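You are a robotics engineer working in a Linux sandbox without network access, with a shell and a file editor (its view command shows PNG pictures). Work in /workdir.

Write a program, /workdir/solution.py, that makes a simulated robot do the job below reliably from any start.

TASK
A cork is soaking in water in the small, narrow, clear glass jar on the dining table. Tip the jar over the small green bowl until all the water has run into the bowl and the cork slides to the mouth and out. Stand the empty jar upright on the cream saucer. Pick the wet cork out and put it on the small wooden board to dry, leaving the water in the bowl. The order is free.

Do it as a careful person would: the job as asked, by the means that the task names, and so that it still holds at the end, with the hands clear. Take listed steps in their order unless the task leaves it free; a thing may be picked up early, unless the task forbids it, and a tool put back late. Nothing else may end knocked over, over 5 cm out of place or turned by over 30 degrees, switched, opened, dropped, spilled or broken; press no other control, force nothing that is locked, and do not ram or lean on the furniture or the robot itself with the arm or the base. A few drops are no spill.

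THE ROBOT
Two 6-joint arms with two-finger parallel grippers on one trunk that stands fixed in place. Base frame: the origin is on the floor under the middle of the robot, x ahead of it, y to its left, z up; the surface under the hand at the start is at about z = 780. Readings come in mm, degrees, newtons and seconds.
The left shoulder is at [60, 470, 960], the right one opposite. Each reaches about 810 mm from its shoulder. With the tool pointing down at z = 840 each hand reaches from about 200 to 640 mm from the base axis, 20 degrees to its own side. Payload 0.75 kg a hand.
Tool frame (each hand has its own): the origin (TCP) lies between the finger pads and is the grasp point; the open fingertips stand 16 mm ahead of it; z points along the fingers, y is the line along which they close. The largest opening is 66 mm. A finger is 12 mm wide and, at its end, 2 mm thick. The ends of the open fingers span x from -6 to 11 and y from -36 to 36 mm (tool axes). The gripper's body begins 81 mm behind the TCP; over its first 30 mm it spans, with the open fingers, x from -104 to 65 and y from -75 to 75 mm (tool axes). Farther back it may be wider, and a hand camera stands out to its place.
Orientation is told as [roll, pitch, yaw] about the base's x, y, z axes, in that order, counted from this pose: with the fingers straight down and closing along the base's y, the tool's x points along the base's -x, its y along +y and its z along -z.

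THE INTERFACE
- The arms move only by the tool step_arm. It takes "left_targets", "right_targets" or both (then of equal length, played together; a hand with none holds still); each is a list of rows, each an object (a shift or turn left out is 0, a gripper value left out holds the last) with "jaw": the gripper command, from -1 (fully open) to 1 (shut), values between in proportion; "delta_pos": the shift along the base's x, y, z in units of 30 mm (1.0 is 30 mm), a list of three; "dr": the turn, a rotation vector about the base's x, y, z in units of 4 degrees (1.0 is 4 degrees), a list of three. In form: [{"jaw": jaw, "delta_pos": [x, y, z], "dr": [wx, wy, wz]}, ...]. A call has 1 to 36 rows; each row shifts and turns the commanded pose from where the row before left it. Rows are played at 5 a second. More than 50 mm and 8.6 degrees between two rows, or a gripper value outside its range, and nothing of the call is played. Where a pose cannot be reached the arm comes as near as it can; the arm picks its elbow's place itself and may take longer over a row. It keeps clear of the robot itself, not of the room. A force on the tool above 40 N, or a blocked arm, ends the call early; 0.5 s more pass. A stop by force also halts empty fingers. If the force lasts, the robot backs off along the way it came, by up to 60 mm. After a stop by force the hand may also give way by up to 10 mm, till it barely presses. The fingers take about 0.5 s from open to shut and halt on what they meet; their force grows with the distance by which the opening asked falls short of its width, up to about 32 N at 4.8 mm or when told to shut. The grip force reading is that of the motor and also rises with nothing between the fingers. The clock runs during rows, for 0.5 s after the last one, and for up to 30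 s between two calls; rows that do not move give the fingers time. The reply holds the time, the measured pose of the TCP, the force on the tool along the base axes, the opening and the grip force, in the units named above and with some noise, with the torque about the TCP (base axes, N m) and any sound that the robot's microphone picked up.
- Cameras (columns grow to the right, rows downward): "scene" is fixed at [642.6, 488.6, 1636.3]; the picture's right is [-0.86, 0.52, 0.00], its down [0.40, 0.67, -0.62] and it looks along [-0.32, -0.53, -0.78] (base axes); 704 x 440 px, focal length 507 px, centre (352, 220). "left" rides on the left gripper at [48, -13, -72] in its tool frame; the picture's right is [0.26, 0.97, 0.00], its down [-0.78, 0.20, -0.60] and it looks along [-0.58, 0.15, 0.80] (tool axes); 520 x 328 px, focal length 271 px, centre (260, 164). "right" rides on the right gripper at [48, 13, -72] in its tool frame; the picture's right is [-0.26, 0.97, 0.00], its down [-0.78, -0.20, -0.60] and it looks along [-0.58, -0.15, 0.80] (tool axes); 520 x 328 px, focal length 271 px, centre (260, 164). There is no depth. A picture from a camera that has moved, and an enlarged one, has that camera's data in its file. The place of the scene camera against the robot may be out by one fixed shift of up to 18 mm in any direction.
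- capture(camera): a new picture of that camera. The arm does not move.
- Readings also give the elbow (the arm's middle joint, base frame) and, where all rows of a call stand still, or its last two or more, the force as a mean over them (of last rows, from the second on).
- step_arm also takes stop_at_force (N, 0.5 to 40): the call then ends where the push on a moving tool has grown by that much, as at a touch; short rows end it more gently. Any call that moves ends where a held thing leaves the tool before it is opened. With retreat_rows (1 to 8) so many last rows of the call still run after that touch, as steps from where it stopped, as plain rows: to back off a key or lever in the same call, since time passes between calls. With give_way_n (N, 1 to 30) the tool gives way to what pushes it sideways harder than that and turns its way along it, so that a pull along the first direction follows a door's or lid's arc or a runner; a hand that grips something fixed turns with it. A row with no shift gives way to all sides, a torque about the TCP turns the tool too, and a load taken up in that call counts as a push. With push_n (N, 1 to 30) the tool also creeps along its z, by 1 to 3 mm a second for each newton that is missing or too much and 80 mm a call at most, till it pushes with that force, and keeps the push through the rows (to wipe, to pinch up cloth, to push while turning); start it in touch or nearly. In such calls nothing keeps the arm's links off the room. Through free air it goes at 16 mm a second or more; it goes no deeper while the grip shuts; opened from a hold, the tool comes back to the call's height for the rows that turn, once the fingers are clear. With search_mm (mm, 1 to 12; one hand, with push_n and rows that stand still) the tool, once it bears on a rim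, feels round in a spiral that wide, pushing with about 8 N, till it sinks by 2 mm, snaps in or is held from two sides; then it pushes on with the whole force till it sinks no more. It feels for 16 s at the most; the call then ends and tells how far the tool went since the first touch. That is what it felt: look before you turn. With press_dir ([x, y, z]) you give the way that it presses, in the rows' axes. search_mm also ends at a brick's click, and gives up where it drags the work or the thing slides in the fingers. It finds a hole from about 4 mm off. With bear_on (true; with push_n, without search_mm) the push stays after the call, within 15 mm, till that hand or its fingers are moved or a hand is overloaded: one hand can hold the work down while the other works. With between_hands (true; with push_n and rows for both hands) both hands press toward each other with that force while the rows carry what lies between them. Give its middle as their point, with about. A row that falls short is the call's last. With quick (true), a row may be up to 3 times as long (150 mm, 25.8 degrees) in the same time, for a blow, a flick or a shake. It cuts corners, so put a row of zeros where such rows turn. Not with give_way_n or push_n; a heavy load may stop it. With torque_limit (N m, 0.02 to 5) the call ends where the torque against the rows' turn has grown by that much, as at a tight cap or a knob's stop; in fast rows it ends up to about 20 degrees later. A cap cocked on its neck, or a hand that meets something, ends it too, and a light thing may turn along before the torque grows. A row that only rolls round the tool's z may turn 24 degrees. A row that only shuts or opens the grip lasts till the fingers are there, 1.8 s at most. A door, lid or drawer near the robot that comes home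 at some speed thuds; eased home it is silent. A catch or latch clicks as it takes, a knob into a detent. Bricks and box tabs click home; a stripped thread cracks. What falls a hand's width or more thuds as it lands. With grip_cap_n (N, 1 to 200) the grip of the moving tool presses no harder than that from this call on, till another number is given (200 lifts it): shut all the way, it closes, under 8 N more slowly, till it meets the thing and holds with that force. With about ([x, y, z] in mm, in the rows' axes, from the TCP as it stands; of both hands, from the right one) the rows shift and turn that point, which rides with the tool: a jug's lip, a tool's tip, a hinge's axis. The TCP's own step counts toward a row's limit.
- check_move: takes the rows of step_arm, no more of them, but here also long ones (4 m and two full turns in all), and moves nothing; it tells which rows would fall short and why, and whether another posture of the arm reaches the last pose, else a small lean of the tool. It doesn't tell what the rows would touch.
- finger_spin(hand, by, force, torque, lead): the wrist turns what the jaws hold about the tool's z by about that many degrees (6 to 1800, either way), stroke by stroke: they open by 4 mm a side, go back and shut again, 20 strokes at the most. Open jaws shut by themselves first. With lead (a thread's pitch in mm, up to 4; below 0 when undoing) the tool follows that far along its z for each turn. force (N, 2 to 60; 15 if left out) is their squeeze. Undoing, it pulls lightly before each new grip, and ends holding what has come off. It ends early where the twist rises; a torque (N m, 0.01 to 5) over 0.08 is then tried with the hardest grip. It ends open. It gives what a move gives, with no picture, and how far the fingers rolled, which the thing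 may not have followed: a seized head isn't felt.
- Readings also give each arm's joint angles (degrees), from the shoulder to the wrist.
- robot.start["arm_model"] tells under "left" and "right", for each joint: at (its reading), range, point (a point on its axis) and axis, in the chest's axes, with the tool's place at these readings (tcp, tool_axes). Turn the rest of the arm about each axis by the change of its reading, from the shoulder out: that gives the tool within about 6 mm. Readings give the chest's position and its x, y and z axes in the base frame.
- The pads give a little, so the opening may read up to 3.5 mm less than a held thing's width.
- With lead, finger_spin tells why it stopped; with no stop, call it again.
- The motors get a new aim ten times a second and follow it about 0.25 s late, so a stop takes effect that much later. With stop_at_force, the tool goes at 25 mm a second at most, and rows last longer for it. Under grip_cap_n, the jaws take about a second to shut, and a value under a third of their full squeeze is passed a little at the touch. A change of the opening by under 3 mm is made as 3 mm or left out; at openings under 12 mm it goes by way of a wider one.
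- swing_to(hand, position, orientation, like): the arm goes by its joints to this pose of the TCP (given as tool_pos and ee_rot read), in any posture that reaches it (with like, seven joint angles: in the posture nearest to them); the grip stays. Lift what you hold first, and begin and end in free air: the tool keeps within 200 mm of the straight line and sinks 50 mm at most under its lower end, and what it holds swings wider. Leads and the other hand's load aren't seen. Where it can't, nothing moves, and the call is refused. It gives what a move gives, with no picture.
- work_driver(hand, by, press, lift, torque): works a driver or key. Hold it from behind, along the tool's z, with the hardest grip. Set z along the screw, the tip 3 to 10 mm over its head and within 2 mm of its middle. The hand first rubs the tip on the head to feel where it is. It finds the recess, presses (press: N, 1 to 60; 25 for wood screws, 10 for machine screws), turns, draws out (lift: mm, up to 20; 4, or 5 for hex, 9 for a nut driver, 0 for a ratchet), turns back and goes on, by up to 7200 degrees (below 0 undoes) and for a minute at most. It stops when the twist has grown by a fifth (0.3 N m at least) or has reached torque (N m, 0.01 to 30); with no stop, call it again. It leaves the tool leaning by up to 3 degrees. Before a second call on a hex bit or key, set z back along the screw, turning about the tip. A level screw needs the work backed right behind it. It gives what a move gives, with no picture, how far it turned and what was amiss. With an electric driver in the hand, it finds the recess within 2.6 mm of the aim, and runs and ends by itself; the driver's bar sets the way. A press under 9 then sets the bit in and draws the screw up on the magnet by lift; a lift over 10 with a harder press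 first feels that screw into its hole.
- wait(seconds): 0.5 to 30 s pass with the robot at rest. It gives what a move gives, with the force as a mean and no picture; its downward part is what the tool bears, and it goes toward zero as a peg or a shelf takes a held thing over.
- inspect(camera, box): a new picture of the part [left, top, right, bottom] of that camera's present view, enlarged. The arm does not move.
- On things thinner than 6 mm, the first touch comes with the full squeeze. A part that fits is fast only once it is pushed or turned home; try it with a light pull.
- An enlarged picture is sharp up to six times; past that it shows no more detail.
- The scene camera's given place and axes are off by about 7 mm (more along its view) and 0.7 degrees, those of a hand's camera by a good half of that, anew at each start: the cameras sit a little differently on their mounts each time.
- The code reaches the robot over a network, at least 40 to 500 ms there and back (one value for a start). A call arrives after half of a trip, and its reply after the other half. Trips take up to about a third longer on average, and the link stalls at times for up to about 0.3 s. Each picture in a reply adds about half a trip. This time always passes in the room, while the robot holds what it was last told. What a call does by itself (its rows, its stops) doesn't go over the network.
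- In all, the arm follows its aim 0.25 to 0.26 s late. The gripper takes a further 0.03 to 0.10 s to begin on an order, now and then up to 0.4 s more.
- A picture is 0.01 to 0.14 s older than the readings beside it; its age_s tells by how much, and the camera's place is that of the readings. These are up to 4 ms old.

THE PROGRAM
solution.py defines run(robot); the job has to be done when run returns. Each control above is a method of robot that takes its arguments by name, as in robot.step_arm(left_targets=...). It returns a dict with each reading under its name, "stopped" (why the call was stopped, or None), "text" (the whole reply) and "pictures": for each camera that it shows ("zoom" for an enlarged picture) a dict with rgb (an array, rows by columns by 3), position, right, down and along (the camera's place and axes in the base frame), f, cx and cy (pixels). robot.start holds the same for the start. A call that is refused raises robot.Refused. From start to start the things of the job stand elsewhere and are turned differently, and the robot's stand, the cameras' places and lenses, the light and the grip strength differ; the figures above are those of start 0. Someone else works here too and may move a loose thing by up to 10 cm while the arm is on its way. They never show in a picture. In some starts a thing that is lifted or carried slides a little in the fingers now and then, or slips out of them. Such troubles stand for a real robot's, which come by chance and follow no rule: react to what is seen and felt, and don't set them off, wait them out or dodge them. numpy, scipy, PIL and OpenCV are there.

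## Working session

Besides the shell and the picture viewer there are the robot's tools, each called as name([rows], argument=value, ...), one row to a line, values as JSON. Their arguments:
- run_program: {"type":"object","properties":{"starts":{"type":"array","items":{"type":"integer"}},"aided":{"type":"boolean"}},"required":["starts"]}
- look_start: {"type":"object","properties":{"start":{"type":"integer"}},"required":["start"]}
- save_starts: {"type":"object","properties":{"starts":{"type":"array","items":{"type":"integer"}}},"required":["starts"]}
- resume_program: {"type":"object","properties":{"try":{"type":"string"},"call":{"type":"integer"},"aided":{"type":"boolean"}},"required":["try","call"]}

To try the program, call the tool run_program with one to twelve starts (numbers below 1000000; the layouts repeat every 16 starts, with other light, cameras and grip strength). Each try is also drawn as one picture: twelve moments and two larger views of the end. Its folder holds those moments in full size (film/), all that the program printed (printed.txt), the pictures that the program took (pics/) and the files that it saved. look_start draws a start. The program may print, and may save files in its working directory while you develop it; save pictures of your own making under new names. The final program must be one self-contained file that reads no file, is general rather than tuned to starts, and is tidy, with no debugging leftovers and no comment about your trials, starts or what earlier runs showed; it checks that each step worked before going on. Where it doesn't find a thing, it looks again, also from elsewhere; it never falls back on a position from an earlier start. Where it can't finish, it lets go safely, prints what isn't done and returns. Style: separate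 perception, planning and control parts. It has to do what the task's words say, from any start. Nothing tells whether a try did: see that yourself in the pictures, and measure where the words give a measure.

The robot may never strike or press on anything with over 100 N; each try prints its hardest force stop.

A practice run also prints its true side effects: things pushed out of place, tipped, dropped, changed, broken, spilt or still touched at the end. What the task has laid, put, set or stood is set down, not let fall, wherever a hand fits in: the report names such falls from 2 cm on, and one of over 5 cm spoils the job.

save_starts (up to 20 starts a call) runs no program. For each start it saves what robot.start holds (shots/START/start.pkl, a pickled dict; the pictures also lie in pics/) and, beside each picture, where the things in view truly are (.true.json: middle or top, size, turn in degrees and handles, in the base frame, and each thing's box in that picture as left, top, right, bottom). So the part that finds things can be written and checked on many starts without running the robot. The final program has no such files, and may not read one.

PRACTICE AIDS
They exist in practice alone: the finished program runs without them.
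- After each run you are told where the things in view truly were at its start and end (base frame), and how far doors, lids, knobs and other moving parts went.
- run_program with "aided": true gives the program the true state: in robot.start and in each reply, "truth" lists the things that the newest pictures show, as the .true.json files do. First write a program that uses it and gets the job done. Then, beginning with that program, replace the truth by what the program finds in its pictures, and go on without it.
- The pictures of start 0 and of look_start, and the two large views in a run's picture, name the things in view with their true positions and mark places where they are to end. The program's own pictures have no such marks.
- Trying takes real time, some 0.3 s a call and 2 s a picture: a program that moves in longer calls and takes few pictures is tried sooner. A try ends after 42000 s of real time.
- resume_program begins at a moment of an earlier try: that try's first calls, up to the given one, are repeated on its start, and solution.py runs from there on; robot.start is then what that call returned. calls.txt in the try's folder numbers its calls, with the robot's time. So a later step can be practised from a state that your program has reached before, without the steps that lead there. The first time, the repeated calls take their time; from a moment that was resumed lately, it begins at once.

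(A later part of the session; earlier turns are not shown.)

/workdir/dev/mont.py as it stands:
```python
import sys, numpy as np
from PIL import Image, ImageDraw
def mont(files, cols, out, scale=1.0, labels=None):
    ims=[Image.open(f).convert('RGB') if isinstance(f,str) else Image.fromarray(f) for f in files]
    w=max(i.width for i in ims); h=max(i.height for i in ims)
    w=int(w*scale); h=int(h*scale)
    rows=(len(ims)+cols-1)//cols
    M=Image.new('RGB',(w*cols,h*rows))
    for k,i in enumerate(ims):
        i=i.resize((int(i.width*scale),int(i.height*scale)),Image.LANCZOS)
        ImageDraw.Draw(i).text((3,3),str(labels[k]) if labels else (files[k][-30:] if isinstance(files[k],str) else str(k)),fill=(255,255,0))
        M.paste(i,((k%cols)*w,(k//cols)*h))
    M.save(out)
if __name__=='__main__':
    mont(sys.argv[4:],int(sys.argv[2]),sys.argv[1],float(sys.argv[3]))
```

```bash
cd /workdir; cat src/c_plan.py
```

```text
# ======================================================================== planning

class Kinematics:
    """One six-joint arm in closed form. The bend is the sign of the wrist's pitch."""
    LEVEL = tool_axes(0, 0)

    def __init__(self, start, side):
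        model = start["arm_model"][side]
        point = np.array(model["point"])
        upper_arm, outward = point[3] - point[1], level(heading_of(model["tcp"] - point[1]))
        self.shoulder = point[1] + start["chest position"]
        self.upper = np.linalg.norm(upper_arm)
        self.fore = np.linalg.norm(point[5] - point[3])
        self.hand = np.linalg.norm(model["tcp"] - point[5])
        self.crank = np.degrees(np.arctan2(upper_arm @ outward, upper_arm[2])) - model["at"][1]
        self.mirror = -np.sign(model["axis"][0][2])
        self.signs = np.array([-self.mirror, 1, 1, -self.mirror, 1, -self.mirror])
        self.limits = np.delete(model["range"], 2, axis=0)

    def bearing(self, place):
        return heading_of(place - self.shoulder)

    def wrist(self, position, axes):
        return position - self.hand * axes[:, 2] - self.shoulder

    def spare_reach(self, position, axes):
        return self.upper + self.fore - np.linalg.norm(self.wrist(position, axes))

    def joints(self, position, axes, bend):
        """The joint angles for a pose, or for the nearest one when it is too far."""
        wrist = self.wrist(position, axes)
        span = np.linalg.norm(wrist)
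        yaw, chord = heading_of(wrist), np.degrees(np.arccos(wrist[2] / span))
        at_shoulder, at_wrist = (np.degrees(np.arccos(np.clip((a * a + span ** 2 - b * b) / (2 * a * span), -1, 1)))
                                 for a, b in ((self.upper, self.fore), (self.fore, self.upper)))
        rest = turn("ZY", [yaw, chord + at_wrist - 90]).T @ axes @ self.LEVEL.T
        wrist_angles = np.degrees([np.arctan2(bend * rest[1, 0], -bend * rest[2, 0]),
                                   bend * np.arccos(np.clip(rest[0, 0], -1, 1)),
                                   np.arctan2(bend * rest[0, 1], bend * rest[0, 2])])
        arm_angles = [yaw, chord - at_shoulder - self.crank, at_shoulder + at_wrist + self.crank]
        return np.r_[arm_angles, wrist_angles] * self.signs

    def pose(self, joints):
        q = joints * self.signs
        upper, fore = turn("ZY", [q[0], q[1] + self.crank - 90]), turn("ZY", [q[0], q[1] + q[2] - 90])
        axes = fore @ turn("XYX", q[3:]) @ self.LEVEL
        return self.shoulder + self.upper * upper[:, 0] + self.fore * fore[:, 0] + self.hand * axes[:, 2], axes

    def slack(self, position, axes, bend):
        """How far a pose is from joint limits, a straight wrist and a stretched elbow; below 0 is out of reach."""
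        joints = self.joints(position, axes, bend)
        return min((joints - self.limits[:, 0]).min(), (self.limits[:, 1] - joints).min(),
                   abs(joints[4]) - 5, (self.spare_reach(position, axes) - 3) / 3)

    def paced(self, postures, slowness=1):
        """Postures for the rows after the first. A nearly straight elbow reads its friction as force: go slowly."""
        rows = []
        for before, after in zip(postures, postures[1:]):
            elbow_step = max(1.5, (min(before[2], after[2]) - self.crank) / 10)
            count = slowness * (1 + int(max(abs(after[2] - before[2]) / elbow_step, abs(after - before).max() / 12)))
            rows.extend(np.linspace(before, after, count + 1)[1:])
        return rows


JAR_BEND, CORK_BEND = -1, 1
JAR_DIP, JAR_GRIP_HEIGHT = 35.0, 67.0
SWERVES = (20, 25, 30, 15, 35, 12, 40, 50)
CORK_OPENING = 40.0
FINGERTIP = 16.0
EASY_SPARE_REACH, EASY_SLACK = 32.0, 9.0

GRIPPER_BODY = np.vstack([lattice([-25, 25], np.linspace(-75, 75, 7), [-81, -111]),
                          lattice([-95, -60], [-24, 0, 24], [-81]), lattice([-104], [-24, 0, 24], [-102, -111]),
                          lattice([45, 65], [-30, 0, 30], [-66, -81, -111])])
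JAR_IN_HAND = tool_axes(0, JAR_DIP, 180)


def held_jar(radius=JAR_RADIUS, low=0.0, high=JAR_HEIGHT):
    """Points on the gripped jar, in tool axes."""
    return (rings([(radius, z) for z in np.linspace(low, high, 5)], 16) - JAR_GRIP_HEIGHT * UP) @ JAR_IN_HAND


def hand_points(opening):
    """Points on the fingers' backs and the gripper's body, in tool axes."""
    fingers = [lattice(np.interp(z, [-57, FINGERTIP], [24, 6]) * np.array([-1, 1]),
                       (opening / 2 + np.interp(z, [-57, FINGERTIP], [29, 2])) * np.array([-1, 1]), [z])
               for z in np.linspace(FINGERTIP, -57, 6)]
    return np.vstack(fingers + [GRIPPER_BODY])


def headroom(points, things):
    """The least height of the points over the table and the things, which are taken a little wider."""
    ground = np.zeros(len(points))
    for thing in things:
        radius, height = apart(thing.body, 0 * UP).max(), thing.body[:, 2].max()
        ground = np.maximum(ground, np.interp(apart(points, thing.place), [radius + 15, radius + 40], [height, 0]))
    return (points[:, 2] - TABLE_Z - ground).min()


def drawn_in(kin, position, axes, most):
    """The position, brought nearer to the shoulder till the elbow is well bent."""
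    back = np.clip(EASY_SPARE_REACH - kin.spare_reach(position, axes), 0, most)
    return position - back * level(heading_of(kin.wrist(position, axes)))


def jar_axes(kin, place, swerve, dip=JAR_DIP, roll=0.0):
    """The side grip, camera uppermost. The swerve from the shoulder's bearing keeps the wrist bent.

    Rolling tips the jar's mouth away from the robot, so that its foot swings over the table's free edge.
    """
    return tool_axes(kin.bearing(place) - kin.mirror * swerve, dip, 180 - kin.mirror * roll)


def upright_jar_pose(kin, foot, height, things):
    """The hand's pose that much over its grip on a jar standing at the foot."""
    position = foot + JAR_GRIP_HEIGHT * UP

    def merit(swerve):
        axes = jar_axes(kin, foot, swerve)
        slack = min(kin.slack(position + lift * UP, axes, JAR_BEND) for lift in (0, 100))
        return min(slack, headroom(hand_points(FULL_OPENING) @ axes.T + position, things) - 5, EASY_SLACK)

    axes = jar_axes(kin, foot, max(SWERVES, key=merit))
    return drawn_in(kin, position + height * UP, axes, max(0.0, height - 60)), axes


def pour_pose(kin, bowl, swerve, roll, last_dip):
    """The lowest safe pose at that roll with the jar's lip near the middle of the bowl."""
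    dip = np.interp(roll, [60, 175], [JAR_DIP, last_dip])
    axes = jar_axes(kin, bowl.place, swerve, dip, roll)
    jar_up = axes @ JAR_IN_HAND[2]
    tilt = np.arccos(min(1.0, jar_up[2]))
    flow = level(heading_of(jar_axes(kin, bowl.place, swerve, dip, max(roll, 60)) @ JAR_IN_HAND[2]))
    lip = (JAR_HEIGHT - JAR_GRIP_HEIGHT) * jar_up + JAR_RADIUS * (flow * np.cos(tilt) - UP * np.sin(tilt))
    position = bowl.place + flow * np.interp(np.degrees(tilt), [0, 70], [JAR_RADIUS, -10]) - lip + 90 * UP
    position = drawn_in(kin, position, axes, np.interp(np.degrees(tilt), [0, 65, 110], [60, 20, 12]))
    points = np.vstack([hand_points(2 * JAR_RADIUS), held_jar()]) @ axes.T + position
    rim_error = bowl.place[2] - TABLE_Z
    return position + (22 + rim_error - headroom(points, [bowl])) * UP, axes


def pour_path(kin, bowl, last_dip):
    """Poses, one for each row, that turn the jar mouth down: slowly while the water runs."""
    def slack(swerve):
        return min(min(kin.slack(*pour_pose(kin, bowl, swerve, roll, last_dip), JAR_BEND)
                       for roll in np.linspace(0, 175, 8)), EASY_SLACK)

    swerve = max(SWERVES, key=slack)
    if slack(swerve) < 0:
        raise Trouble("the bowl is out of reach for pouring")
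    rolls = np.r_[np.arange(0, 70, 7), np.arange(70, 130, 3), np.linspace(130, 175, 10)]
    return [pour_pose(kin, bowl, swerve, roll, last_dip) for roll in rolls]


def steep_axes(kin, place, heading):
    """Fingers down with the tool's x against the heading, tilted away from the shoulder as the reach needs."""
    for tilt in range(0, 45, 3):
        axes = turn_by(level(kin.bearing(place) - 90) * tilt) @ tool_axes(heading, 90)
        if min(kin.slack(place + lift * UP, axes, CORK_BEND) for lift in (0, 130)) > EASY_SLACK:
            break
    return axes


def overhead_pose(kin, place, height, axes=None):
    """A pose that much over the place, drawn back so that the fingers do not hide it."""
    axes = steep_axes(kin, place, kin.bearing(place)) if axes is None else axes
    position = place + height * UP + level(heading_of(axes[:, 0])) * 0.4 * max(0.0, height - 60)
    return drawn_in(kin, position, axes, max(0.0, height - 100)), axes


def cork_axes(kin, cork, heading):
    """The fingers close across a lying cork; of its two ends, the one nearer to the heading is taken."""
    if cork.body is LYING_CORK:
        heading += (cork.yaw - heading + 90) % 180 - 90
    return steep_axes(kin, cork.place, heading)


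def cork_grip_point(cork, axes, bowl):
    """A point under the cork's top; in the bowl, shifted inward as far as the inner finger can spare."""
    point = at_height(cork.place, cork.points()[:, 2].max() - 12)
    if cork.shape is not CORK_IN_BOWL or cork.body is not LYING_CORK:
        return point
    along, across = (level(heading_of(axes[:, k])) for k in (0, 1))
    inward, play = bowl.place - point, CORK_OPENING / 2 - CORK_RADIUS - 5
    return point + across * np.clip(inward @ across / 4, -play, play) + along * np.clip(inward @ along / 4, -4, 4)


def straight(start, end, speed):
    """Poses, one for each row, that ease along a straight line. The speed is in mm for a row."""
    shift, twist = end[0] - start[0], turn_between(start[1], end[1])
    count = int(np.ceil(max(np.linalg.norm(shift), 5 * np.linalg.norm(twist), 1.0) / speed))
    shares = np.sin(np.arange(1, count + 1) / count * np.pi / 2) ** 2
    return [(start[0] + share * shift, turn_by(share * twist) @ start[1]) for share in shares]
```

```bash
cd /workdir; cat src/d_control.py
```

```text
# ======================================================================== control

JOINT_PLAY = np.array([0.07, 1.0, 0.36, 0.0, 0.0, 0.0])


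class Arm:
    """One arm with its gripper and camera.

    Each joint is aimed past its goal: by its play in the way it is going, to overcome friction,
    and by a trim that is learned from where the last free move ended.
    """

    def __init__(self, robot, side):
        self.robot, self.side = robot, side
        self.kin = Kinematics(robot.start, side)
        self.read(robot.start)
        self.aim = self.goal = self.pose
        self.way, self.trim = np.zeros(6), np.zeros(6)
        self.jaw = -1.0
        self.held_width = self.taken_at = None
        camera = View.of(robot.start["pictures"][side])
        self.camera_place, self.camera_axes = self.axes.T @ (camera.position - self.position), camera.axes @ self.axes
        self.camera_shift, self.camera_score = np.zeros(3), 0.6

    @property
    def pose(self):
        return self.position, self.axes

    @property
    def joints(self):
        return self.kin.joints(*self.pose, self.bend)

    @property
    def holding(self):
        return self.held_width is not None

    def read(self, reply):
        self.position = np.array(reply[f"{self.side}_tool_pos"], float)
        self.axes = turn("xyz", reply[f"{self.side}_ee_rot"]) @ FINGERS_DOWN
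        self.opening = reply[f"{self.side}_gripper_width"]
        self.bend = 1 if reply[f"{self.side}_joint angles"][5] >= 0 else -1

    # ---------------------------------------------------------------- moving

    def rows_along(self, postures):
        rows, passed = [], self.joints
        for joints in postures:
            moving = np.abs(joints - passed) > 0.1
            self.way = np.where(moving, np.sign(joints - passed), self.way)
            passed = np.where(moving, joints, passed)
            aim = self.kin.pose(joints + self.trim + self.way * JOINT_PLAY)
            shift, twist = aim[0] - self.aim[0], turn_between(self.aim[1], aim[1])
            count = 1 + int(max(np.linalg.norm(shift) / 49, np.linalg.norm(twist) / 8.5))
            rows += [{"jaw": self.jaw, "delta_pos": list(shift / count / 30), "dr": list(twist / count / 4)}] * count
            self.aim = aim
        return rows + [{"jaw": self.jaw}]

    def play(self, rows, **options):
        """Tells whether all the rows were played."""
        for first in range(0, len(rows), 36):
            reply = self.robot.step_arm(**{f"{self.side}_targets": rows[first:first + 36]}, **options)
            self.read(reply)
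            if reply["stopped"]:
                self.aim = self.pose
                self.read(self.robot.step_arm(**{f"{self.side}_targets": [{"jaw": self.jaw}] * 5}))
            if self.holding and self.opening < self.held_width - 6:
                self.held_width = None
                raise Slip(f"the {self.side} hand lost its hold")
            if reply["stopped"]:
                return False
        return True

    def follow(self, poses, in_free_air=True):
        """Tells whether the arm got through. In free air a stop is put down to friction, and it goes on slowly."""
        if min(self.kin.slack(*pose, self.bend) for pose in poses) < -1:
            raise Trouble(f"the {self.side} arm cannot reach that far")
        postures = [self.kin.joints(*pose, self.bend) for pose in poses]
        self.goal = poses[-1]
        for slowness in (1, 2, 3) if in_free_air else (1,):
            if self.play(self.rows_along(self.kin.paced([self.joints] + postures, slowness))):
                self.trim += np.clip(postures[-1] - self.joints, -2, 2) * in_free_air
                return True
            postures = postures[np.linalg.norm(np.array(postures) - self.joints, axis=1).argmin():]
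        if in_free_air:
            raise Trouble(f"the {self.side} arm is blocked")
        return False

    def move(self, position, axes, speed=28.0):
        self.follow(straight(self.pose, (position, axes), speed))

    def rise(self, z):
        if self.position[2] < z - 8:
            self.move(drawn_in(self.kin, at_height(self.position, z), self.axes, 10.0), self.axes, 16.0)

    def travel(self, position, axes, bend):
        """Go to a pose in free air, by way of the joints if the wrist has to bend the other way."""
        if bend != self.bend:
            self.rise(TABLE_Z + 240)
            self.swing(at_height(position, max(position[2], TABLE_Z + 240)), axes, bend)
        self.rise(position[2] - 40)
        if np.linalg.norm(position - self.position) + angle_between(self.axes, axes) > 20:
            self.move(position, axes)

    def swing(self, position, axes, bend):
        joints, before = self.kin.joints(position, axes, bend), self.joints
        angles = Rotation.from_matrix(axes @ FINGERS_DOWN).as_euler("xyz", degrees=True)
        try:
            reply = self.robot.swing_to(hand=self.side, position=list(position), orientation=list(angles),
                                        like=list(np.insert(joints, 2, 0.0)))
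        except self.robot.Refused as refusal:
            raise Trouble(f"the {self.side} arm cannot swing there") from refusal
        self.read(reply)
        if reply["stopped"] or self.bend != bend:
            self.aim = self.pose
            raise Trouble(f"the {self.side} arm did not finish its swing")
        self.aim = self.goal = position, axes
        self.way = np.sign(joints - before)
        self.trim = joints - self.joints - self.way * JOINT_PLAY

    def descend(self, position, axes):
        """Line up over the goal, then go straight down."""
        for _ in range(3):
            if apart(position, self.position) < 2.5 and angle_between(self.axes, axes) < 3:
                break
            self.move(at_height(position, max(position[2], self.position[2] - 3)), axes)
        if not self.follow(straight(self.pose, (position, axes), 9.0), in_free_air=False):
            raise Trouble(f"the {self.side} hand met something on its way down")

    def touch_down(self, lowest_z):
        """Sink in short steps till the hand no longer follows. Tells whether it touched."""
        position, axes = self.goal
        least_lag = self.position[2] - position[2]
        while position[2] > lowest_z + 0.5:
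            position = at_height(position, max(position[2] - 4, lowest_z))
            if not self.follow([(position, axes)], in_free_air=False):
                return True
            least_lag = min(least_lag, self.position[2] - position[2])
            if self.position[2] - position[2] > least_lag + 3.0:
                return True
        return False

    # ---------------------------------------------------------------- the gripper

    def open(self, opening=FULL_OPENING):
        self.held_width, jaw = None, 1 - 2 * opening / FULL_OPENING
        if jaw != self.jaw:
            self.jaw = jaw
            self.play([{"jaw": jaw}] * 3)

    def grip(self, force, width):
        """Shut the fingers on something of that width."""
        self.jaw = 1.0
        self.play([{"jaw": self.jaw}] * 3, grip_cap_n=force)
        if not width - 8 < self.opening < width + 4:
            raise Trouble(f"the {self.side} hand missed its grip")
        self.held_width, self.taken_at = self.opening, self.pose

    def let_go(self, opening):
        """Open if shut, and draw the fingers out backward and up."""
        if self.jaw == 1.0:
            self.open(opening)
        if self.position[2] < TABLE_Z + 120:
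            self.move(self.position - 45 * self.axes[:, 2] + 15 * UP, self.axes, 12.0)
        self.rise(TABLE_Z + 170)

    def set_down(self, position, axes, opening):
        """Lower what is held till it rests, which should be near that pose, and let go."""
        self.descend(position + 12 * UP, axes)
        if not self.touch_down(position[2] - 25):
            raise Trouble(f"nothing was felt under the {self.side} hand")
        self.let_go(opening)

    # ---------------------------------------------------------------- the camera

    def view(self):
        """A picture from the hand. The open fingers in it tell how the camera sits on its mount."""
        view = View.of(self.robot.capture(camera=self.side)["pictures"][self.side])
        axes = view.axes.T @ self.camera_axes
        view.pivot = view.position - axes @ self.camera_place
        if self.camera_score < 0.93 and self.opening > FULL_OPENING - 2:
            shift, score = mount_shift(view, axes, self.opening)
            if score > self.camera_score:
                self.camera_shift, self.camera_score = shift, score
        view.position = view.position + axes @ self.camera_shift
        view.free = without_fingers(view, axes, self.opening)
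        return view
```

```bash
cd /workdir; cat src/e_job.py
```

```text
# ======================================================================== the job

LOOKOUT_HEIGHT = 200.0


class Hand:
    """What both hands' steps share. Each step looks before it acts, checks the outcome and can be begun again."""
    bend = opening = rest_height = None

    def __init__(self, robot, side, things):
        self.robot, self.arm, self.things = robot, Arm(robot, side), things

    def pose_over(self, place, height):
        raise NotImplementedError

    def lookouts(self, shape, near, height):
        """Places and heights to look from: over the place, where the scene camera points to, then all around."""
        yield near, height
        if height < LOOKOUT_HEIGHT - 30:
            yield near, LOOKOUT_HEIGHT
        if shape in self.things:
            seen = survey(self.robot.capture(camera="scene"), shape)
            if seen.sure:
                yield seen.place, LOOKOUT_HEIGHT
        for radius in (90, 220):
            for heading in range(0, 360, 60):
                place = near + radius * level(heading)
                if place[0] > TABLE_EDGE_X:
                    yield place, LOOKOUT_HEIGHT

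    def seek(self, shape, near, first_height):
        for place, height in self.lookouts(shape, near, first_height):
            pose = self.pose_over(place, height)
            if self.arm.kin.slack(*pose, self.bend) > 0:
                self.arm.travel(*pose, self.bend)
                seen = find(self.arm.view(), shape, place, MOVED_AT_MOST)
                if seen.sure:
                    return seen
        raise Trouble(f"the {shape.name} was not found")

    def approach(self, shape, near, heights):
        """Come down over a thing, looking at each height, and start over if it has moved."""
        for _ in range(4):
            seen = self.seek(shape, at_height(near, TABLE_Z), heights[0])
            for height in heights[1:]:
                self.arm.move(*self.pose_over(seen.place, height))
                closer = find(self.arm.view(), shape, seen.place, MOVED_AT_MOST)
                if not closer.sure or apart(closer.place, seen.place) > 30:
                    near = closer.place if closer.sure else seen.place
                    break
                seen = closer
            else:
                return seen
        raise Trouble(f"the {shape.name} could not be kept in sight")

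    def visit(self, shape, heights):
        """Approach the bowl, the saucer or the board, and note where it is."""
        self.things[shape] = self.approach(shape, self.things[shape].place, heights)
        return self.things[shape]

    def clear(self):
        """Put back whatever the hand still holds, and take the hand out of the way."""
        arm = self.arm
        if arm.holding:
            position, axes = arm.taken_at
            arm.travel(position + 120 * UP, axes, self.bend)
            arm.set_down(position, axes, self.opening)
        arm.let_go(self.opening)
        rest = at_height(arm.kin.shoulder + 440 * level(-12 * arm.kin.mirror), TABLE_Z)
        arm.travel(*self.pose_over(rest, self.rest_height), self.bend)


class JarHand(Hand):
    bend, opening, rest_height = JAR_BEND, FULL_OPENING, 200.0

    def __init__(self, robot, side, things):
        super().__init__(robot, side, things)
        self.jar_place = (things[BOWL].place + things[SAUCER].place) / 2
        self.tipped = False

    def pose_over(self, place, height):
        return upright_jar_pose(self.arm.kin, place, height, self.things.values())

    def hold_jar(self):
        arm = self.arm
        if not arm.holding:
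            arm.let_go(self.opening)
            self.jar_place = self.approach(JAR, self.jar_place, (180, 105, 60)).place
            arm.descend(*self.pose_over(self.jar_place, 0))
            arm.grip(30, 2 * JAR_RADIUS)
        arm.rise(TABLE_Z + JAR_GRIP_HEIGHT + 110)

    def cork_in_jar(self):
        view = self.arm.view()
        return cork_share(view, held_jar(JAR_RADIUS - 5, 5, 40) @ self.arm.axes.T + view.pivot)

    def pour(self):
        arm = self.arm
        self.hold_jar()
        for last_dip in (6.0, -5.0, -12.0):
            bowl = self.visit(BOWL, (115, 100))
            cork_before = self.cork_in_jar()
            path = pour_path(arm.kin, bowl, last_dip)
            arm.follow(straight(arm.pose, path[0], 20.0) + path[1:8])
            again = find(arm.view(), BOWL, bowl.place, MOVED_AT_MOST)
            arm.follow(path[8:22])
            self.tipped = True
            arm.follow(path[22:] + path[-1:] * 9)
            arm.follow([(position + 10 * UP, axes) for position, axes in path[:10:-2] + path[10::-1]])
            if self.cork_in_jar() < max(0.05, cork_before / 2):
                return
        raise Trouble("the cork does not leave the jar")

    def stand_jar(self):
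        self.hold_jar()
        self.jar_place = self.visit(SAUCER, (115, 75)).place + SAUCER_FLOOR * UP
        self.arm.set_down(*self.pose_over(self.jar_place, 0), self.opening)
        if not find(self.arm.view(), JAR_ON_SAUCER, self.jar_place, 20).sure:
            raise Trouble("the jar is not seen standing on the saucer")


class CorkHand(Hand):
    bend, opening, rest_height = CORK_BEND, CORK_OPENING, 260.0

    def __init__(self, robot, side, things):
        super().__init__(robot, side, things)
        self.cork = None

    def pose_over(self, place, height):
        """A held cork keeps the orientation in which it lay."""
        return overhead_pose(self.arm.kin, place, height, self.arm.taken_at[1] if self.arm.holding else None)

    def cork_in_bowl(self):
        floor = self.visit(BOWL, (190, 125)).place + BOWL_FLOOR * UP
        return find(self.arm.view(), CORK_IN_BOWL, floor, 45)

    def cork_on_board(self):
        top = self.visit(BOARD, (160,)).place + BOARD_HEIGHT * UP
        return find(self.arm.view(), CORK_ON_BOARD, top, 70)

    def locate_cork(self):
        """In the bowl, else on the board, else on the cloth around where it was lost."""
        near = at_height(self.arm.position if self.cork else self.things[BOWL].place, TABLE_Z)
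        for look in (self.cork_in_bowl, self.cork_on_board):
            cork = look()
            if cork.sure:
                return cork
        return self.seek(CORK_ON_CLOTH, near, LOOKOUT_HEIGHT)

    def take(self, cork):
        arm = self.arm
        axes = cork_axes(arm.kin, cork, arm.kin.bearing(cork.place))
        for height in (80, 33):
            arm.move(*overhead_pose(arm.kin, cork.place, cork.body[:, 2].max() + height, axes))
            cork, before = find(arm.view(), cork.shape, cork.place, 40), cork
            if not cork.sure or apart(cork.place, before.place) > 25:
                raise Trouble("the cork could not be kept in sight")
            axes = cork_axes(arm.kin, cork, heading_of(-axes[:, 0]))
            arm.open(self.opening)
        self.cork = cork
        point = cork_grip_point(cork, axes, self.things[BOWL])
        arm.descend(point + 14 * UP, axes)
        if arm.touch_down(point[2]):
            arm.follow([(at_height(point, arm.position[2]), axes)], in_free_air=False)
        arm.grip(15, 2 * CORK_RADIUS)

    def dry_cork(self):
        arm = self.arm
        if not arm.holding:
            arm.let_go(self.opening)
            arm.open()
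            self.take(self.locate_cork())
        arm.rise(TABLE_Z + 125)
        top = self.visit(BOARD, (150, 130)).place + BOARD_HEIGHT * UP
        position, axes = arm.taken_at
        arm.set_down(top + (position[2] - self.cork.place[2]) * UP, axes, self.opening)
        arm.open()
        if not self.cork_on_board().sure:
            raise Trouble("the cork is not seen on the board")


def attempt(step, tries):
    """Tells whether the step worked in that many tries."""
    for _ in range(tries):
        try:
            step()
            return True
        except Trouble as trouble:
            print(f"Trouble: {trouble}.")
    return False


def run(robot):
    things = {shape: survey(robot.start, shape) for shape in (BOWL, SAUCER, BOARD)}
    left, right = JarHand(robot, "left", things), CorkHand(robot, "right", things)
    attempt(right.clear, 2)
    done = {"pour the water and the cork into the bowl": attempt(left.pour, 4),
            "stand the jar on the saucer": attempt(left.stand_jar, 4),
            "clear the left hand": attempt(left.clear, 2),
            "put the cork on the board": left.tipped and attempt(right.dry_cork, 6),
            "clear the right hand": attempt(right.clear, 2)}
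    for step, worked in done.items():
        print(f"{'Done' if worked else 'NOT DONE'}: {step}.")
```

```bash
cd /workdir/dev; ls; ls ../runs; cat z_log.py; cat mock.py; cat common.py
```

```text
an1.py
an_cork.py
an_f2.py
an_f3.py
an_f4.py
an_fric.py
base.py
big13.pkl
build.sh
camerr.py
col.py
common.py
evalf.py
ex1.py
ex2.py
exp_grip.py
fing.py
flat.py
gt.py
inhand.py
inhand_pics.py
kin.py
m0.png
m1.png
m2.png
map.pkl
mapembed.py
mkexp.py
mkmap.py
mkmap2.py
mock.py
mont.py
reg0.py
reg1.py
replay.py
solution_005.py
src_004
t_core.py
t_fine.py
t_mount.py
t_obs.py
t_plan.py
t_plan2.py
t_scene.py
t_start.py
t_wb.py
z_log.py
002_start13
003_start0
004_start1
004_start13
004_start8
005_start16
005_start18
005_start19
005_start21
005_start23
005_start24
005_start25
005_start27
005_start28
005_start29
005_start30
005_start31
006_start19
007_start30


# ---------------- development logging
import pickle, time, traceback
np.set_printoptions(suppress=True, linewidth=220, precision=1)
LOG = []
_print = print
LINES = []
def print(*a):
    line = ' '.join(str(x) for x in a); LINES.append(line)
    if line.startswith(('Trouble', 'NOT DONE', 'Traceback')): _print('#%d' % PX.n, line)
_run, _find, _follow, _share, _view = run, find, Arm.follow, cork_share, Arm.view
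class Proxy:
    def __init__(s, robot): s.r = robot; s.start = robot.start; s.Refused = robot.Refused; s.n = 0; s.clock = 0
    def __getattr__(s, name):
        def call(**kw):
            r = getattr(s.r, name)(**kw); s.n += 1; s.clock = r.get('clock', s.clock)
            LOG.append(('call', s.n, name, kw, {k: v for k, v in r.items() if k != 'pictures'}))
            extra = [l for l in r['text'].split('\n') if l and 'clock' in r and not l.startswith(('left_', 'right_', 'chest', 'clock', 'truth')) and 'allow a turn' not in l and 'stops so far' not in l]
            if extra or r['stopped']: print('   TEXT', r['stopped'], extra)
            if 'truth' in r:
                for t in r['truth']:
                    if 'foot_top_z' in t:
                        now = (np.array(t['centre']), t.get('tilt')); old = TRUE.get(t['name'])
                        if old is None or np.linalg.norm(now[0] - old[0]) > 1.9 or abs(now[1] - old[1]) > 2:
                            if t['name'] in ('glass jar', 'cork', 'bowl', 'saucer', 'wooden board') or old: print('      true', t['name'], now[0], 'tilt', now[1], 'yaw', t['yaw'])
                            TRUE[t['name']] = now
            if name == 'step_arm' and len({tuple(x) for x in kw.get('left_targets', kw.get('right_targets'))}) == 1:
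                side = 'left' if 'left_targets' in kw else 'right'; print('#%d jaw' % s.n, r[side + '_gripper_width'], r[side + '_grip_force'], r[side + '_tool_pos'])
            return r
        return call
TRUE = {}
def find(view, shape, near, radius, *a, **k):
    t = time.process_time(); s = _find(view, shape, near, radius, *a, **k); bi = [i for i, b in enumerate(shape.bodies) if b is s.body][0]
    print('#%d   find %s %.2f' % (PX.n, shape.name, s.score), 'b%d' % bi, s.place, 'yaw %.0f' % s.yaw, 'lean', np.array(s.lean), 'moved', s.place - near, '%.2fs' % (time.process_time() - t))
    LOG.append(('find', PX.n, [n for n, v in globals().items() if v is shape][0], dict(view.__dict__, rgb=view.rgb.astype(np.uint8), free=np.packbits(view.free)), (near, radius, a, k), (s.place, s.yaw, s.score, s.lean, bi)))
    return s
def cork_share(view, points):
    x = _share(view, points); print('#%d   cork share %.3f' % (PX.n, x))
    LOG.append(('share', PX.n, dict(view.__dict__, rgb=view.rgb.astype(np.uint8), free=np.packbits(view.free)), points, x)); return x
def follow(s, poses, in_free_air=True):
    q0 = s.kin.joints(*s.pose, s.bend); trim = s.trim.copy(); way = s.way.copy()
    try: return _follow(s, poses, in_free_air)
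    finally:
        q = s.kin.joints(*s.pose, s.bend); qd = s.kin.joints(*poses[-1], s.bend); r = [x for x in LOG if x[0] == 'call'][-1][4]
        LOG.append(('move', PX.n, s.side, q0, qd, q, s.kin.joints(*s.aim, s.bend), way, s.way.copy(), trim, in_free_air))
        print('#%d %s t=%.1f n=%d' % (PX.n, s.side[0], PX.clock, len(poses)), poses[-1][0], 'err', s.position - poses[-1][0], 'dq', q - qd, 'way', ''.join('-0+'[int(w) + 1] for w in s.way), 'F', r.get(s.side + '_wrist_force'), 'w', s.opening)
def view(s):
    old = s.camera_score; v = _view(s)
    if s.camera_score != old: print('      mount', s.side, s.camera_shift, '%.2f' % s.camera_score)
    return v
Arm.follow, Arm.view = follow, view
def run(robot):
    global PX
    PX = Proxy(robot); LOG.append(('start', robot.start))
    for t in robot.start.get('truth', []):
        if t['name'] in ('glass jar', 'cork', 'bowl', 'saucer', 'wooden board'): TRUE[t['name']] = (np.array(t['centre']), t['tilt']); print('      true', t['name'], t['centre'])
    try: _run(PX)
    except Exception: print(traceback.format_exc())
    finally: pickle.dump(LOG, open('log.pkl', 'wb')); open('log.txt', 'w').write('\n'.join(LINES) + '\n')
"""kinematic mock: friction joints, perception replaced by truth"""
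from common import *
import S as M
class Mock:
    class Refused(Exception): pass
    def __init__(s,n):
        s.start=pickle.load(open(f'/workdir/shots/{n}/start.pkl','rb')); TT=json.load(open(f'/workdir/shots/{n}/pics/000_scene.true.json'))['things']
        T={t['name']:at_height(t['centre'],781) for t in TT}; s.T={k:T[v] for k,v in NAMES.items() if v in T}; s.T['cork']=s.T['bowl']+[8,5,5]; s.yaw=37.*n
        s.k={a:Kinematics(s.start,a) for a in('left','right')}; s.aim={a:(np.array(s.start[a+'_tool_pos']),gt.rot_of(s.start[a+'_ee_rot'])) for a in s.k}
        s.q={a:s.k[a].joints(*s.aim[a],1) for a in s.k}; s.w={a:65.9 for a in s.k}; s.clock=0; s.calls=0; s.pics=0; s.floor={'left':-1e9,'right':-1e9}; s.poured=0; s.shares=[.5,0.]
    def reply(s):
        r={'stopped':None,'text':'','clock':s.clock}
        for a in s.k:
            p,R=s.k[a].pose(s.q[a]); fl=s.floor_at(a,p); p[2]=max(p[2],fl)
            r[a+'_tool_pos']=p; r[a+'_ee_rot']=Rotation.from_matrix(R@FINGERS_DOWN).as_euler('xyz',degrees=True); r[a+'_gripper_width']=s.w[a]; r[a+'_joint angles']=np.insert(s.q[a],2,0); r[a+'_grip_force']=0; r[a+'_wrist_force']=np.zeros(3)
        return r
    def floor_at(s,a,p):
        if a=='left': return (853 if apart(p,s.T['saucer'])<40 else 848) if s.w[a]<50 else 0
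        return 820 if apart(p,s.T['board'])<70 else 803
    def step_arm(s,left_targets=None,right_targets=None,**k):
        a='left' if left_targets else 'right'; rows=left_targets or right_targets; assert 1<=len(rows)<=36; json.dumps(rows); s.calls+=1
        for r in rows:
            d=np.array(r.get('delta_pos',[0,0,0]))*30.; w=np.array(r.get('dr',[0,0,0]))*4.; assert np.linalg.norm(d)<=50 and np.linalg.norm(w)<=8.6 and -1<=r['jaw']<=1
            s.aim[a]=(s.aim[a][0]+d,turn_by(w)@s.aim[a][1]); qc=s.k[a].joints(*s.aim[a],np.sign(s.q[a][4]))+[0,1.3,.4,0,0,0]; h=np.array([.1,1.1,.4,.1,.1,.1]); s.q[a]=np.clip(s.q[a],qc-h,qc+h)
            s.w[a]=(1-r['jaw'])*33 if r['jaw']<1 else 47 if a=='left' else 21; s.clock+=.2
        s.clock+=.7; return s.reply()
    def swing_to(s,hand,position,orientation,like):
        json.dumps([position,orientation,like]); s.aim[hand]=(np.array(position),gt.rot_of(orientation)); s.q[hand]=s.k[hand].joints(*s.aim[hand],np.sign(like[5]))+[0,1,0,0,0,0]; s.clock+=3.4; s.calls+=1; return s.reply()
    def wait(s,seconds): s.clock+=seconds; return s.reply()
    def capture(s,camera): s.pics+=1; s.clock+=.15; return {'pictures':{camera:s.start['pictures'][camera]},'text':'','stopped':None}
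def fake(view,shape,near,radius,lean=(0,0),**k):
    p=R.T[shape.name]
    if shape.name=='cork' and apart(near,R.T['board'])<80: p=R.T['board']+20*UP
    if shape.name=='jar' and apart(near,R.T['saucer'])<20: p=R.T['saucer']+5*UP
    return Sighting(shape,shape.bodies[0],p+np.random.randn(3)*1,R.yaw,.9 if apart(p,near)<=radius else .1,np.zeros(2))
M.find=fake; M.cork_share=lambda v,p:R.shares.pop(0) if R.shares else 0.
if len(sys.argv)>1:
    exec(open('/workdir/dev/z_log.py').read().replace("pickle.dump(LOG, open('log.pkl', 'wb'))","pass"),M.__dict__)
for n in ([int(sys.argv[1])] if len(sys.argv)>1 else range(16)):
    R=Mock(n); M.print=print if len(sys.argv)>1 else lambda *a:None if a[0].startswith('Done') else print(*a); M.run(R); print(n,'clock %.0f calls %d pics %d'%(R.clock,R.calls,R.pics))
import sys,pickle,json,time,glob,os; sys.path.insert(0,'/workdir/dev')
import gt
from mont import mont
import types
S=types.ModuleType('S'); sys.modules['S']=S
exec(compile(''.join(open(f).read() for f in sorted(glob.glob('/workdir/src/*.py'))),'S.py','exec'),S.__dict__)
from S import *
np.set_printoptions(suppress=True,linewidth=220,precision=1)
NAMES={'jar':'glass jar','bowl':'bowl','saucer':'saucer','board':'wooden board','cork':'cork'}
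def hand_view(pic,start,side,opening=66,shift=None):
    v0=View.of(start['pictures'][side]); A0=gt.rot_of(start[side+'_ee_rot']); v=View.of(pic)
    M=v.axes.T@v0.axes; axes=M@A0; v.pivot=v.position+M@(start[side+'_tool_pos']-v0.position); sc=None
    if shift is None: shift,sc=mount_shift(v,axes,opening)
    v.position=v.position+axes@shift; v.free=without_fingers(v,axes,opening)
    return v,axes,shift,sc
def draw(v,sights,k=1):
    im=v.rgb.astype(np.uint8).copy(); im[~v.free]=im[~v.free]//2+np.array([0,0,60],np.uint8)
    if k!=1: im=cv2.resize(im,None,fx=k,fy=k,interpolation=cv2.INTER_CUBIC)
    for s in sights:
        l=v.leaned(s.lean); u=(l.project(outline(l,s.points(),40)[0])+.5)*k-.5
        for p in u: cv2.circle(im,tuple(np.clip(p*8,-1e5,1e5).astype(int)),6,(255,0,255) if s.score>=s.shape.least_score else (0,255,255),-1,cv2.LINE_AA,3)
        cv2.putText(im,'%s %.2f'%(s.shape.name,s.score),tuple(np.clip(u.min(0),10,1500).astype(int)),0,.4,(255,255,255))
    return im
```

```bash
cd /workdir/dev; cat replay.py; cat evalf.py; cat inhand.py; cat t_plan2.py; cat gt.py; cat mont.py
```

```text
"""replay logged finds with the present perception code: replay.py filter run..."""
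from common import *
import S as M
def finds(d):
    LOG=pickle.load(open(f'/workdir/runs/{d}/log.pkl','rb')); C={x[1]:x[4] for x in LOG if x[0]=='call'}
    for x in LOG:
        if x[0]=='find':
            v=dict(x[3]); h,w=v['rgb'].shape[:2]; v['rgb']=v['rgb'].astype(np.float32); v['free']=np.unpackbits(v['free'])[:h*w].reshape(h,w)>0
            T={t['name']:t for t in C.get(x[1],LOG[0][1]).get('truth',[])}
            yield x[1],x[2],View(**v),x[4],x[5],T
def sight(name,place,yaw,score,lean,body=0):
    sh=CORK_IN_BOWL if name=='LYING_CORK' else getattr(M,name); return Sighting(sh,sh.bodies[body],place,yaw,score,lean)
def fixz(s,near):
    if s.shape is CORK_IN_BOWL and near[2]<798: return at_height(near,786)
    if s.shape is CORK_IN_BOWL: s.shape=CORK_ON_BOARD
    return near
if __name__=='__main__':
    ims=[];lab=[]; redo=sys.argv[1].endswith('+'); want=sys.argv[1].strip('+').split(',')
    for d in sys.argv[2:]:
        for n,name,v,(near,radius,a,k),(place,yaw,score,lean,*rest),T in finds(d):
            if not any(w in name for w in want) or v.pivot is None: continue
            s=sight(name,place,yaw,score,lean,*rest)
            if redo: s=find(v,s.shape,near,radius); print(d,n,name,'%.2f -> %.2f'%(score,s.score),s.place-place,s.lean)
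            ims.append(draw(v,[s])); lab.append(f'{d} #{n}')
    mont(ims,4,'/workdir/dev/m0.png',min(.9,(5*328/(328*((len(ims)+3)//4)))**.5),lab)
"""errors of the finds against cloth-registered cameras: evalf.py filter[+] run..."""
from replay import *
def truecam(d,n,v,T,org,side):
    f=f'/workdir/runs/{d}/gt.pkl'; G=pickle.load(open(f,'rb')) if os.path.exists(f) else {}
    c=gt.Cam(dict(rgb=v.rgb,position=v.position,right=v.axes[0],down=v.axes[1],along=v.axes[2],f=v.focal,cx=v.centre[0]+.5,cy=v.centre[1]+.5))
    if n not in G:
        old=gt.finger_mask; gt.finger_mask=lambda s:~v.free
        G[n]=gt.register(c,side,org,[t for t in T.values() if 'foot_top_z' in t]); gt.finger_mask=old; pickle.dump(G,open(f,'wb'))
    return c.moved(G[n][0]),G[n][1]
if __name__=='__main__':
  redo=sys.argv[1].endswith('+'); want=sys.argv[1].strip('+').split(',')
  for d in sys.argv[2:]:
    s0=int(d.split('start')[1])%16; T={t['name']:t for t in json.load(open(f'/workdir/shots/{s0}/pics/000_scene.true.json'))['things']}; org=np.array(T['glass jar']['centre'])
    for n,name,v,(near,radius,a,k),(place,yaw,score,lean,*rest),Tn in finds(d):
        T.update(Tn)
        if not any(w in name for w in want) or v.pivot is None: continue
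        s=sight(name,place,yaw,score,lean,*rest)
        if redo: s=find(v,s.shape,near,radius)
        t,q=truecam(d,n,v,T,org,'left'); l=v.leaned(s.lean); back=lambda P:t.p+t.R.T@(l.axes@(P-l.position))
        P=s.points(); mid=at_height(s.place,(P[:,2].max()+s.place[2])/2); tl=turn_between(v.axes.T,t.R.T)
        print(d,'#%d'%n,name,'%.2f'%s.score,'err',back(mid)-T[NAMES[s.shape.name]]['centre'],'dist %.0f'%np.linalg.norm(mid-v.position),'body',[i for i,b in enumerate(s.shape.bodies) if b is s.body][0],'lean',np.array(s.lean),'true',tl,'pivot err',t.p+t.R.T@(v.axes@(v.pivot-v.position))-v.pivot,'q %.2f'%q)
"""where the held thing is in the (read) tool frame, call by call"""
from common import *
for d in sys.argv[2:]:
    LOG=pickle.load(open(f'/workdir/runs/{d}/log.pkl','rb')); side,name=('left','glass jar') if sys.argv[1]=='jar' else ('right','cork'); out=[]
    for x in LOG:
        if x[0]=='call' and side+'_tool_pos' in x[4] and 10<x[4][side+'_gripper_width']<(55 if side=='left' else 27):
            r=x[4]; T={t['name']:t for t in r.get('truth',[])}
            if name in T:
                A=gt.rot_of(r[side+'_ee_rot']); 
                if side=='left': A=A@JAR_IN_HAND.T
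                v=A.T@(T[name]['centre']-np.array(r[side+'_tool_pos'])); out.append('#%d(%.0f %.0f %.0f t%d w%.1f)'%(x[1],*v,T[name]['tilt'],r[side+'_gripper_width']))
    print(d,' '.join(out))
from common import *
import S as M
r=pickle.load(open('/workdir/shots/0/start.pkl','rb')); L=Kinematics(r,'left')
def mk(sw_sign,roll_sign):
    M.jar_axes=lambda kin,place,swerve,dip=JAR_DIP,roll=0.: tool_axes(kin.bearing(place)+sw_sign*swerve,dip,180+roll_sign*roll)
BB=rings([(np.interp(z,[0,40,111],[80,120,140]),z) for z in range(0,112,8)]+[(rr,125) for rr in (30,60,90)],120)
from scipy.spatial import cKDTree
for s in range(16):
    TT=json.load(open(f'/workdir/shots/{s}/pics/000_scene.true.json'))['things']; T={t['name']:at_height(t['centre'],781) for t in TT}
    bowl=Sighting(BOWL,BOWL_BODY,T['bowl']); tree=cKDTree(BB+T['glass jar']+[334,-94,0]); out=[]
    for sw in (12,20,30,40):
        mk(1,1); P=[M.pour_pose(L,bowl,sw,ro,6.) for ro in np.linspace(0,175,15)]
        gap=min(tree.query(np.vstack([hand_points(52),held_jar()])@a.T+p)[0].min() for p,a in P)
        out.append('sw%d gap %3.0f slack %3.0f'%(sw,gap,min(L.slack(p,a,-1) for p,a in P)))
    print(s,(T['bowl']-T['glass jar'])[:2],' | '.join(out))
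    if s==0:
        mk(1,1)
        for ro in np.linspace(0,175,8):
            p,a=M.pour_pose(L,bowl,20,ro,6.); print('   ',ro,p-T['bowl'],L.joints(p,a,-1),'tilt %.0f'%np.degrees(np.arccos((a@JAR_IN_HAND[2])[2])))
"""development ground truth: cloth map and true camera poses"""
import numpy as np, cv2, pickle, json
from scipy.spatial.transform import Rotation as Rot
from scipy.optimize import least_squares
from scipy.ndimage import map_coordinates as mc
class Cam:
    def __init__(s,p):
        s.rgb=p.get('rgb'); s.p=np.array(p['position'],float); R=np.array([p['right'],p['down'],p['along']],float)
        u,_,v=np.linalg.svd(R); s.R=u@v; s.f=p['f']; s.c=np.array([p['cx'],p['cy']])-0.5
    def moved(s,x):
        o=Cam.__new__(Cam); o.__dict__=dict(s.__dict__); o.R=s.R@Rot.from_rotvec(np.radians(x[:3])).as_matrix().T; o.p=s.p+x[3:6]; return o
    def proj(s,P):
        q=(np.asarray(P)-s.p)@s.R.T; return q[...,:2]/np.maximum(q[...,2:],1e-3)*s.f+s.c
    def ray(s,u):
        u=np.asarray(u,float); return np.concatenate([(u-s.c)/s.f,np.ones(u.shape[:-1]+(1,))],-1)@s.R
    def plane(s,u,z):
        d=s.ray(u); return s.p+d*((z-s.p[2])/d[...,2:])
def ring(c,r,z,n=72):
    a=np.linspace(0,2*np.pi,n,endpoint=False); return np.c_[c[0]+r*np.cos(a),c[1]+r*np.sin(a),0*a+z]
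def feat(rgb):
    f=cv2.GaussianBlur(rgb.astype(np.float32),(0,0),0.7)+6
    return np.log(f[...,0])-np.log(f[...,1])
def finger_mask(side):
    m=np.zeros((328,520),np.uint8)
    cv2.fillPoly(m,[np.array([[0,50],[195,55],[195,115],[70,328],[0,328]]),np.array([[322,125],[350,100],[520,185],[520,328],[360,328]])],1)
    return (m if side=='left' else m[:,::-1])>0
def hulls(T):
    H=[]
    for t in T:
        c=t['centre']; n=t['name']; z0,z1=t['foot_top_z']
        if n=='glass jar': H.append(np.r_[ring(c,32,z0),ring(c,32,z1+3)])
        if n=='saucer': H.append(np.r_[ring(c,80,781),ring(c,80,798)])
        if n=='bowl': H.append(np.r_[ring(c,55,781),ring(c,76,843)])
        if n=='wooden board': H.append(np.array([[c[0]+i*82,c[1]+j*87,z] for i in(-1,1) for j in(-1,1) for z in (781,801)]))
    return H
_M=None
def register(cam,side,org,T,x0=None,search=True):
    """org: the jar's starting place (x,y)"""
    global _M
    if _M is None:
        _M=pickle.load(open('/workdir/dev/map.pkl','rb')); f=feat(_M['M']); ok=_M['OK'].astype(np.float32)
        _M['F']={s:cv2.GaussianBlur(f*ok,(0,0),s)/np.maximum(cv2.GaussianBlur(ok,(0,0),s),1e-3) for s in (8,4,2,1)}
    I,J=np.nonzero(_M['OK'][::3,::3]); I*=3; J*=3
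    P=np.c_[I+_M['x0']+org[0],J+_M['y0']+org[1],0*I+781.]
    F=feat(cam.rgb); fm=finger_mask(side) if side!='scene' else np.zeros(F.shape,bool); h,w=F.shape
    def sel(x,N):
        c=cam.moved(x); u=c.proj(P); bad=fm.astype(np.uint8)
        for H in hulls(T)+[np.r_[ring((org[0]+334,org[1]-94),110,781),ring((org[0]+334,org[1]-94),175,895)]]:
            if (((H-c.p)@c.R[2])>20).all(): cv2.fillConvexPoly(bad,cv2.convexHull(c.proj(H).astype(np.int32)),1)
        k=np.nonzero((u[:,0]>4)&(u[:,0]<w-5)&(u[:,1]>4)&(u[:,1]<h-5)&((P-c.p)@c.R[2]>20))[0]
        k=k[bad[u[k,1].astype(int),u[k,0].astype(int)]==0]
        return k[::max(1,len(k)//N)]
    def fit(x,s,N=2500,nfev=15):
        k=sel(x,N)
        if len(k)<50: return x,0
        c=cam.moved(x); sc=cam.f/np.median((P[k]-c.p)@c.R[2]); g=(~fm).astype(np.float32)
        Fs=cv2.GaussianBlur(F*g,(0,0),s*sc*.8)/np.maximum(cv2.GaussianBlur(g,(0,0),s*sc*.8),1e-3); a=_M['F'][s][I[k],J[k]]; a=(a-a.mean())/a.std()
        def res(x):
            u=cam.moved(x).proj(P[k]); b=mc(Fs,[u[:,1],u[:,0]],order=1,output=np.float64,mode='nearest'); b=(b-b.mean())/b.std()
            return np.r_[a-b,x[3:]/12*np.sqrt(s)*.5,x[:3]/5]
        o=least_squares(res,x,loss='soft_l1',f_scale=.5,x_scale=[1,1,1,5,5,5],diff_step=None,max_nfev=nfev)
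        return o.x,1-np.mean(o.fun[:-6]**2)/2
    best=None
    starts=[np.zeros(6) if x0 is None else np.array(x0,float)]
    if search: starts+=[np.r_[d,0,0,0] for d in np.r_[np.eye(3)[:2],-np.eye(3)[:2]]*3.5]
    for x in starts:
        for s in (8,4,2): x,q=fit(x,s,1200)
        if best is None or q>best[1]: best=(x,q)
    return fit(best[0],1,5000,30)
R0=np.diag([-1.,1.,-1.])
def rot_of(rpy): return Rot.from_euler('xyz',rpy,degrees=True).as_matrix()@R0
import sys, numpy as np
from PIL import Image, ImageDraw
def mont(files, cols, out, scale=1.0, labels=None):
    ims=[Image.open(f).convert('RGB') if isinstance(f,str) else Image.fromarray(f) for f in files]
    w=max(i.width for i in ims); h=max(i.height for i in ims)
    w=int(w*scale); h=int(h*scale)
    rows=(len(ims)+cols-1)//cols
    M=Image.new('RGB',(w*cols,h*rows))
    for k,i in enumerate(ims):
        i=i.resize((int(i.width*scale),int(i.height*scale)),Image.LANCZOS)
        ImageDraw.Draw(i).text((3,3),str(labels[k]) if labels else (files[k][-30:] if isinstance(files[k],str) else str(k)),fill=(255,255,0))
        M.paste(i,((k%cols)*w,(k//cols)*h))
    M.save(out)
if __name__=='__main__':
    mont(sys.argv[4:],int(sys.argv[2]),sys.argv[1],float(sys.argv[3]))
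```

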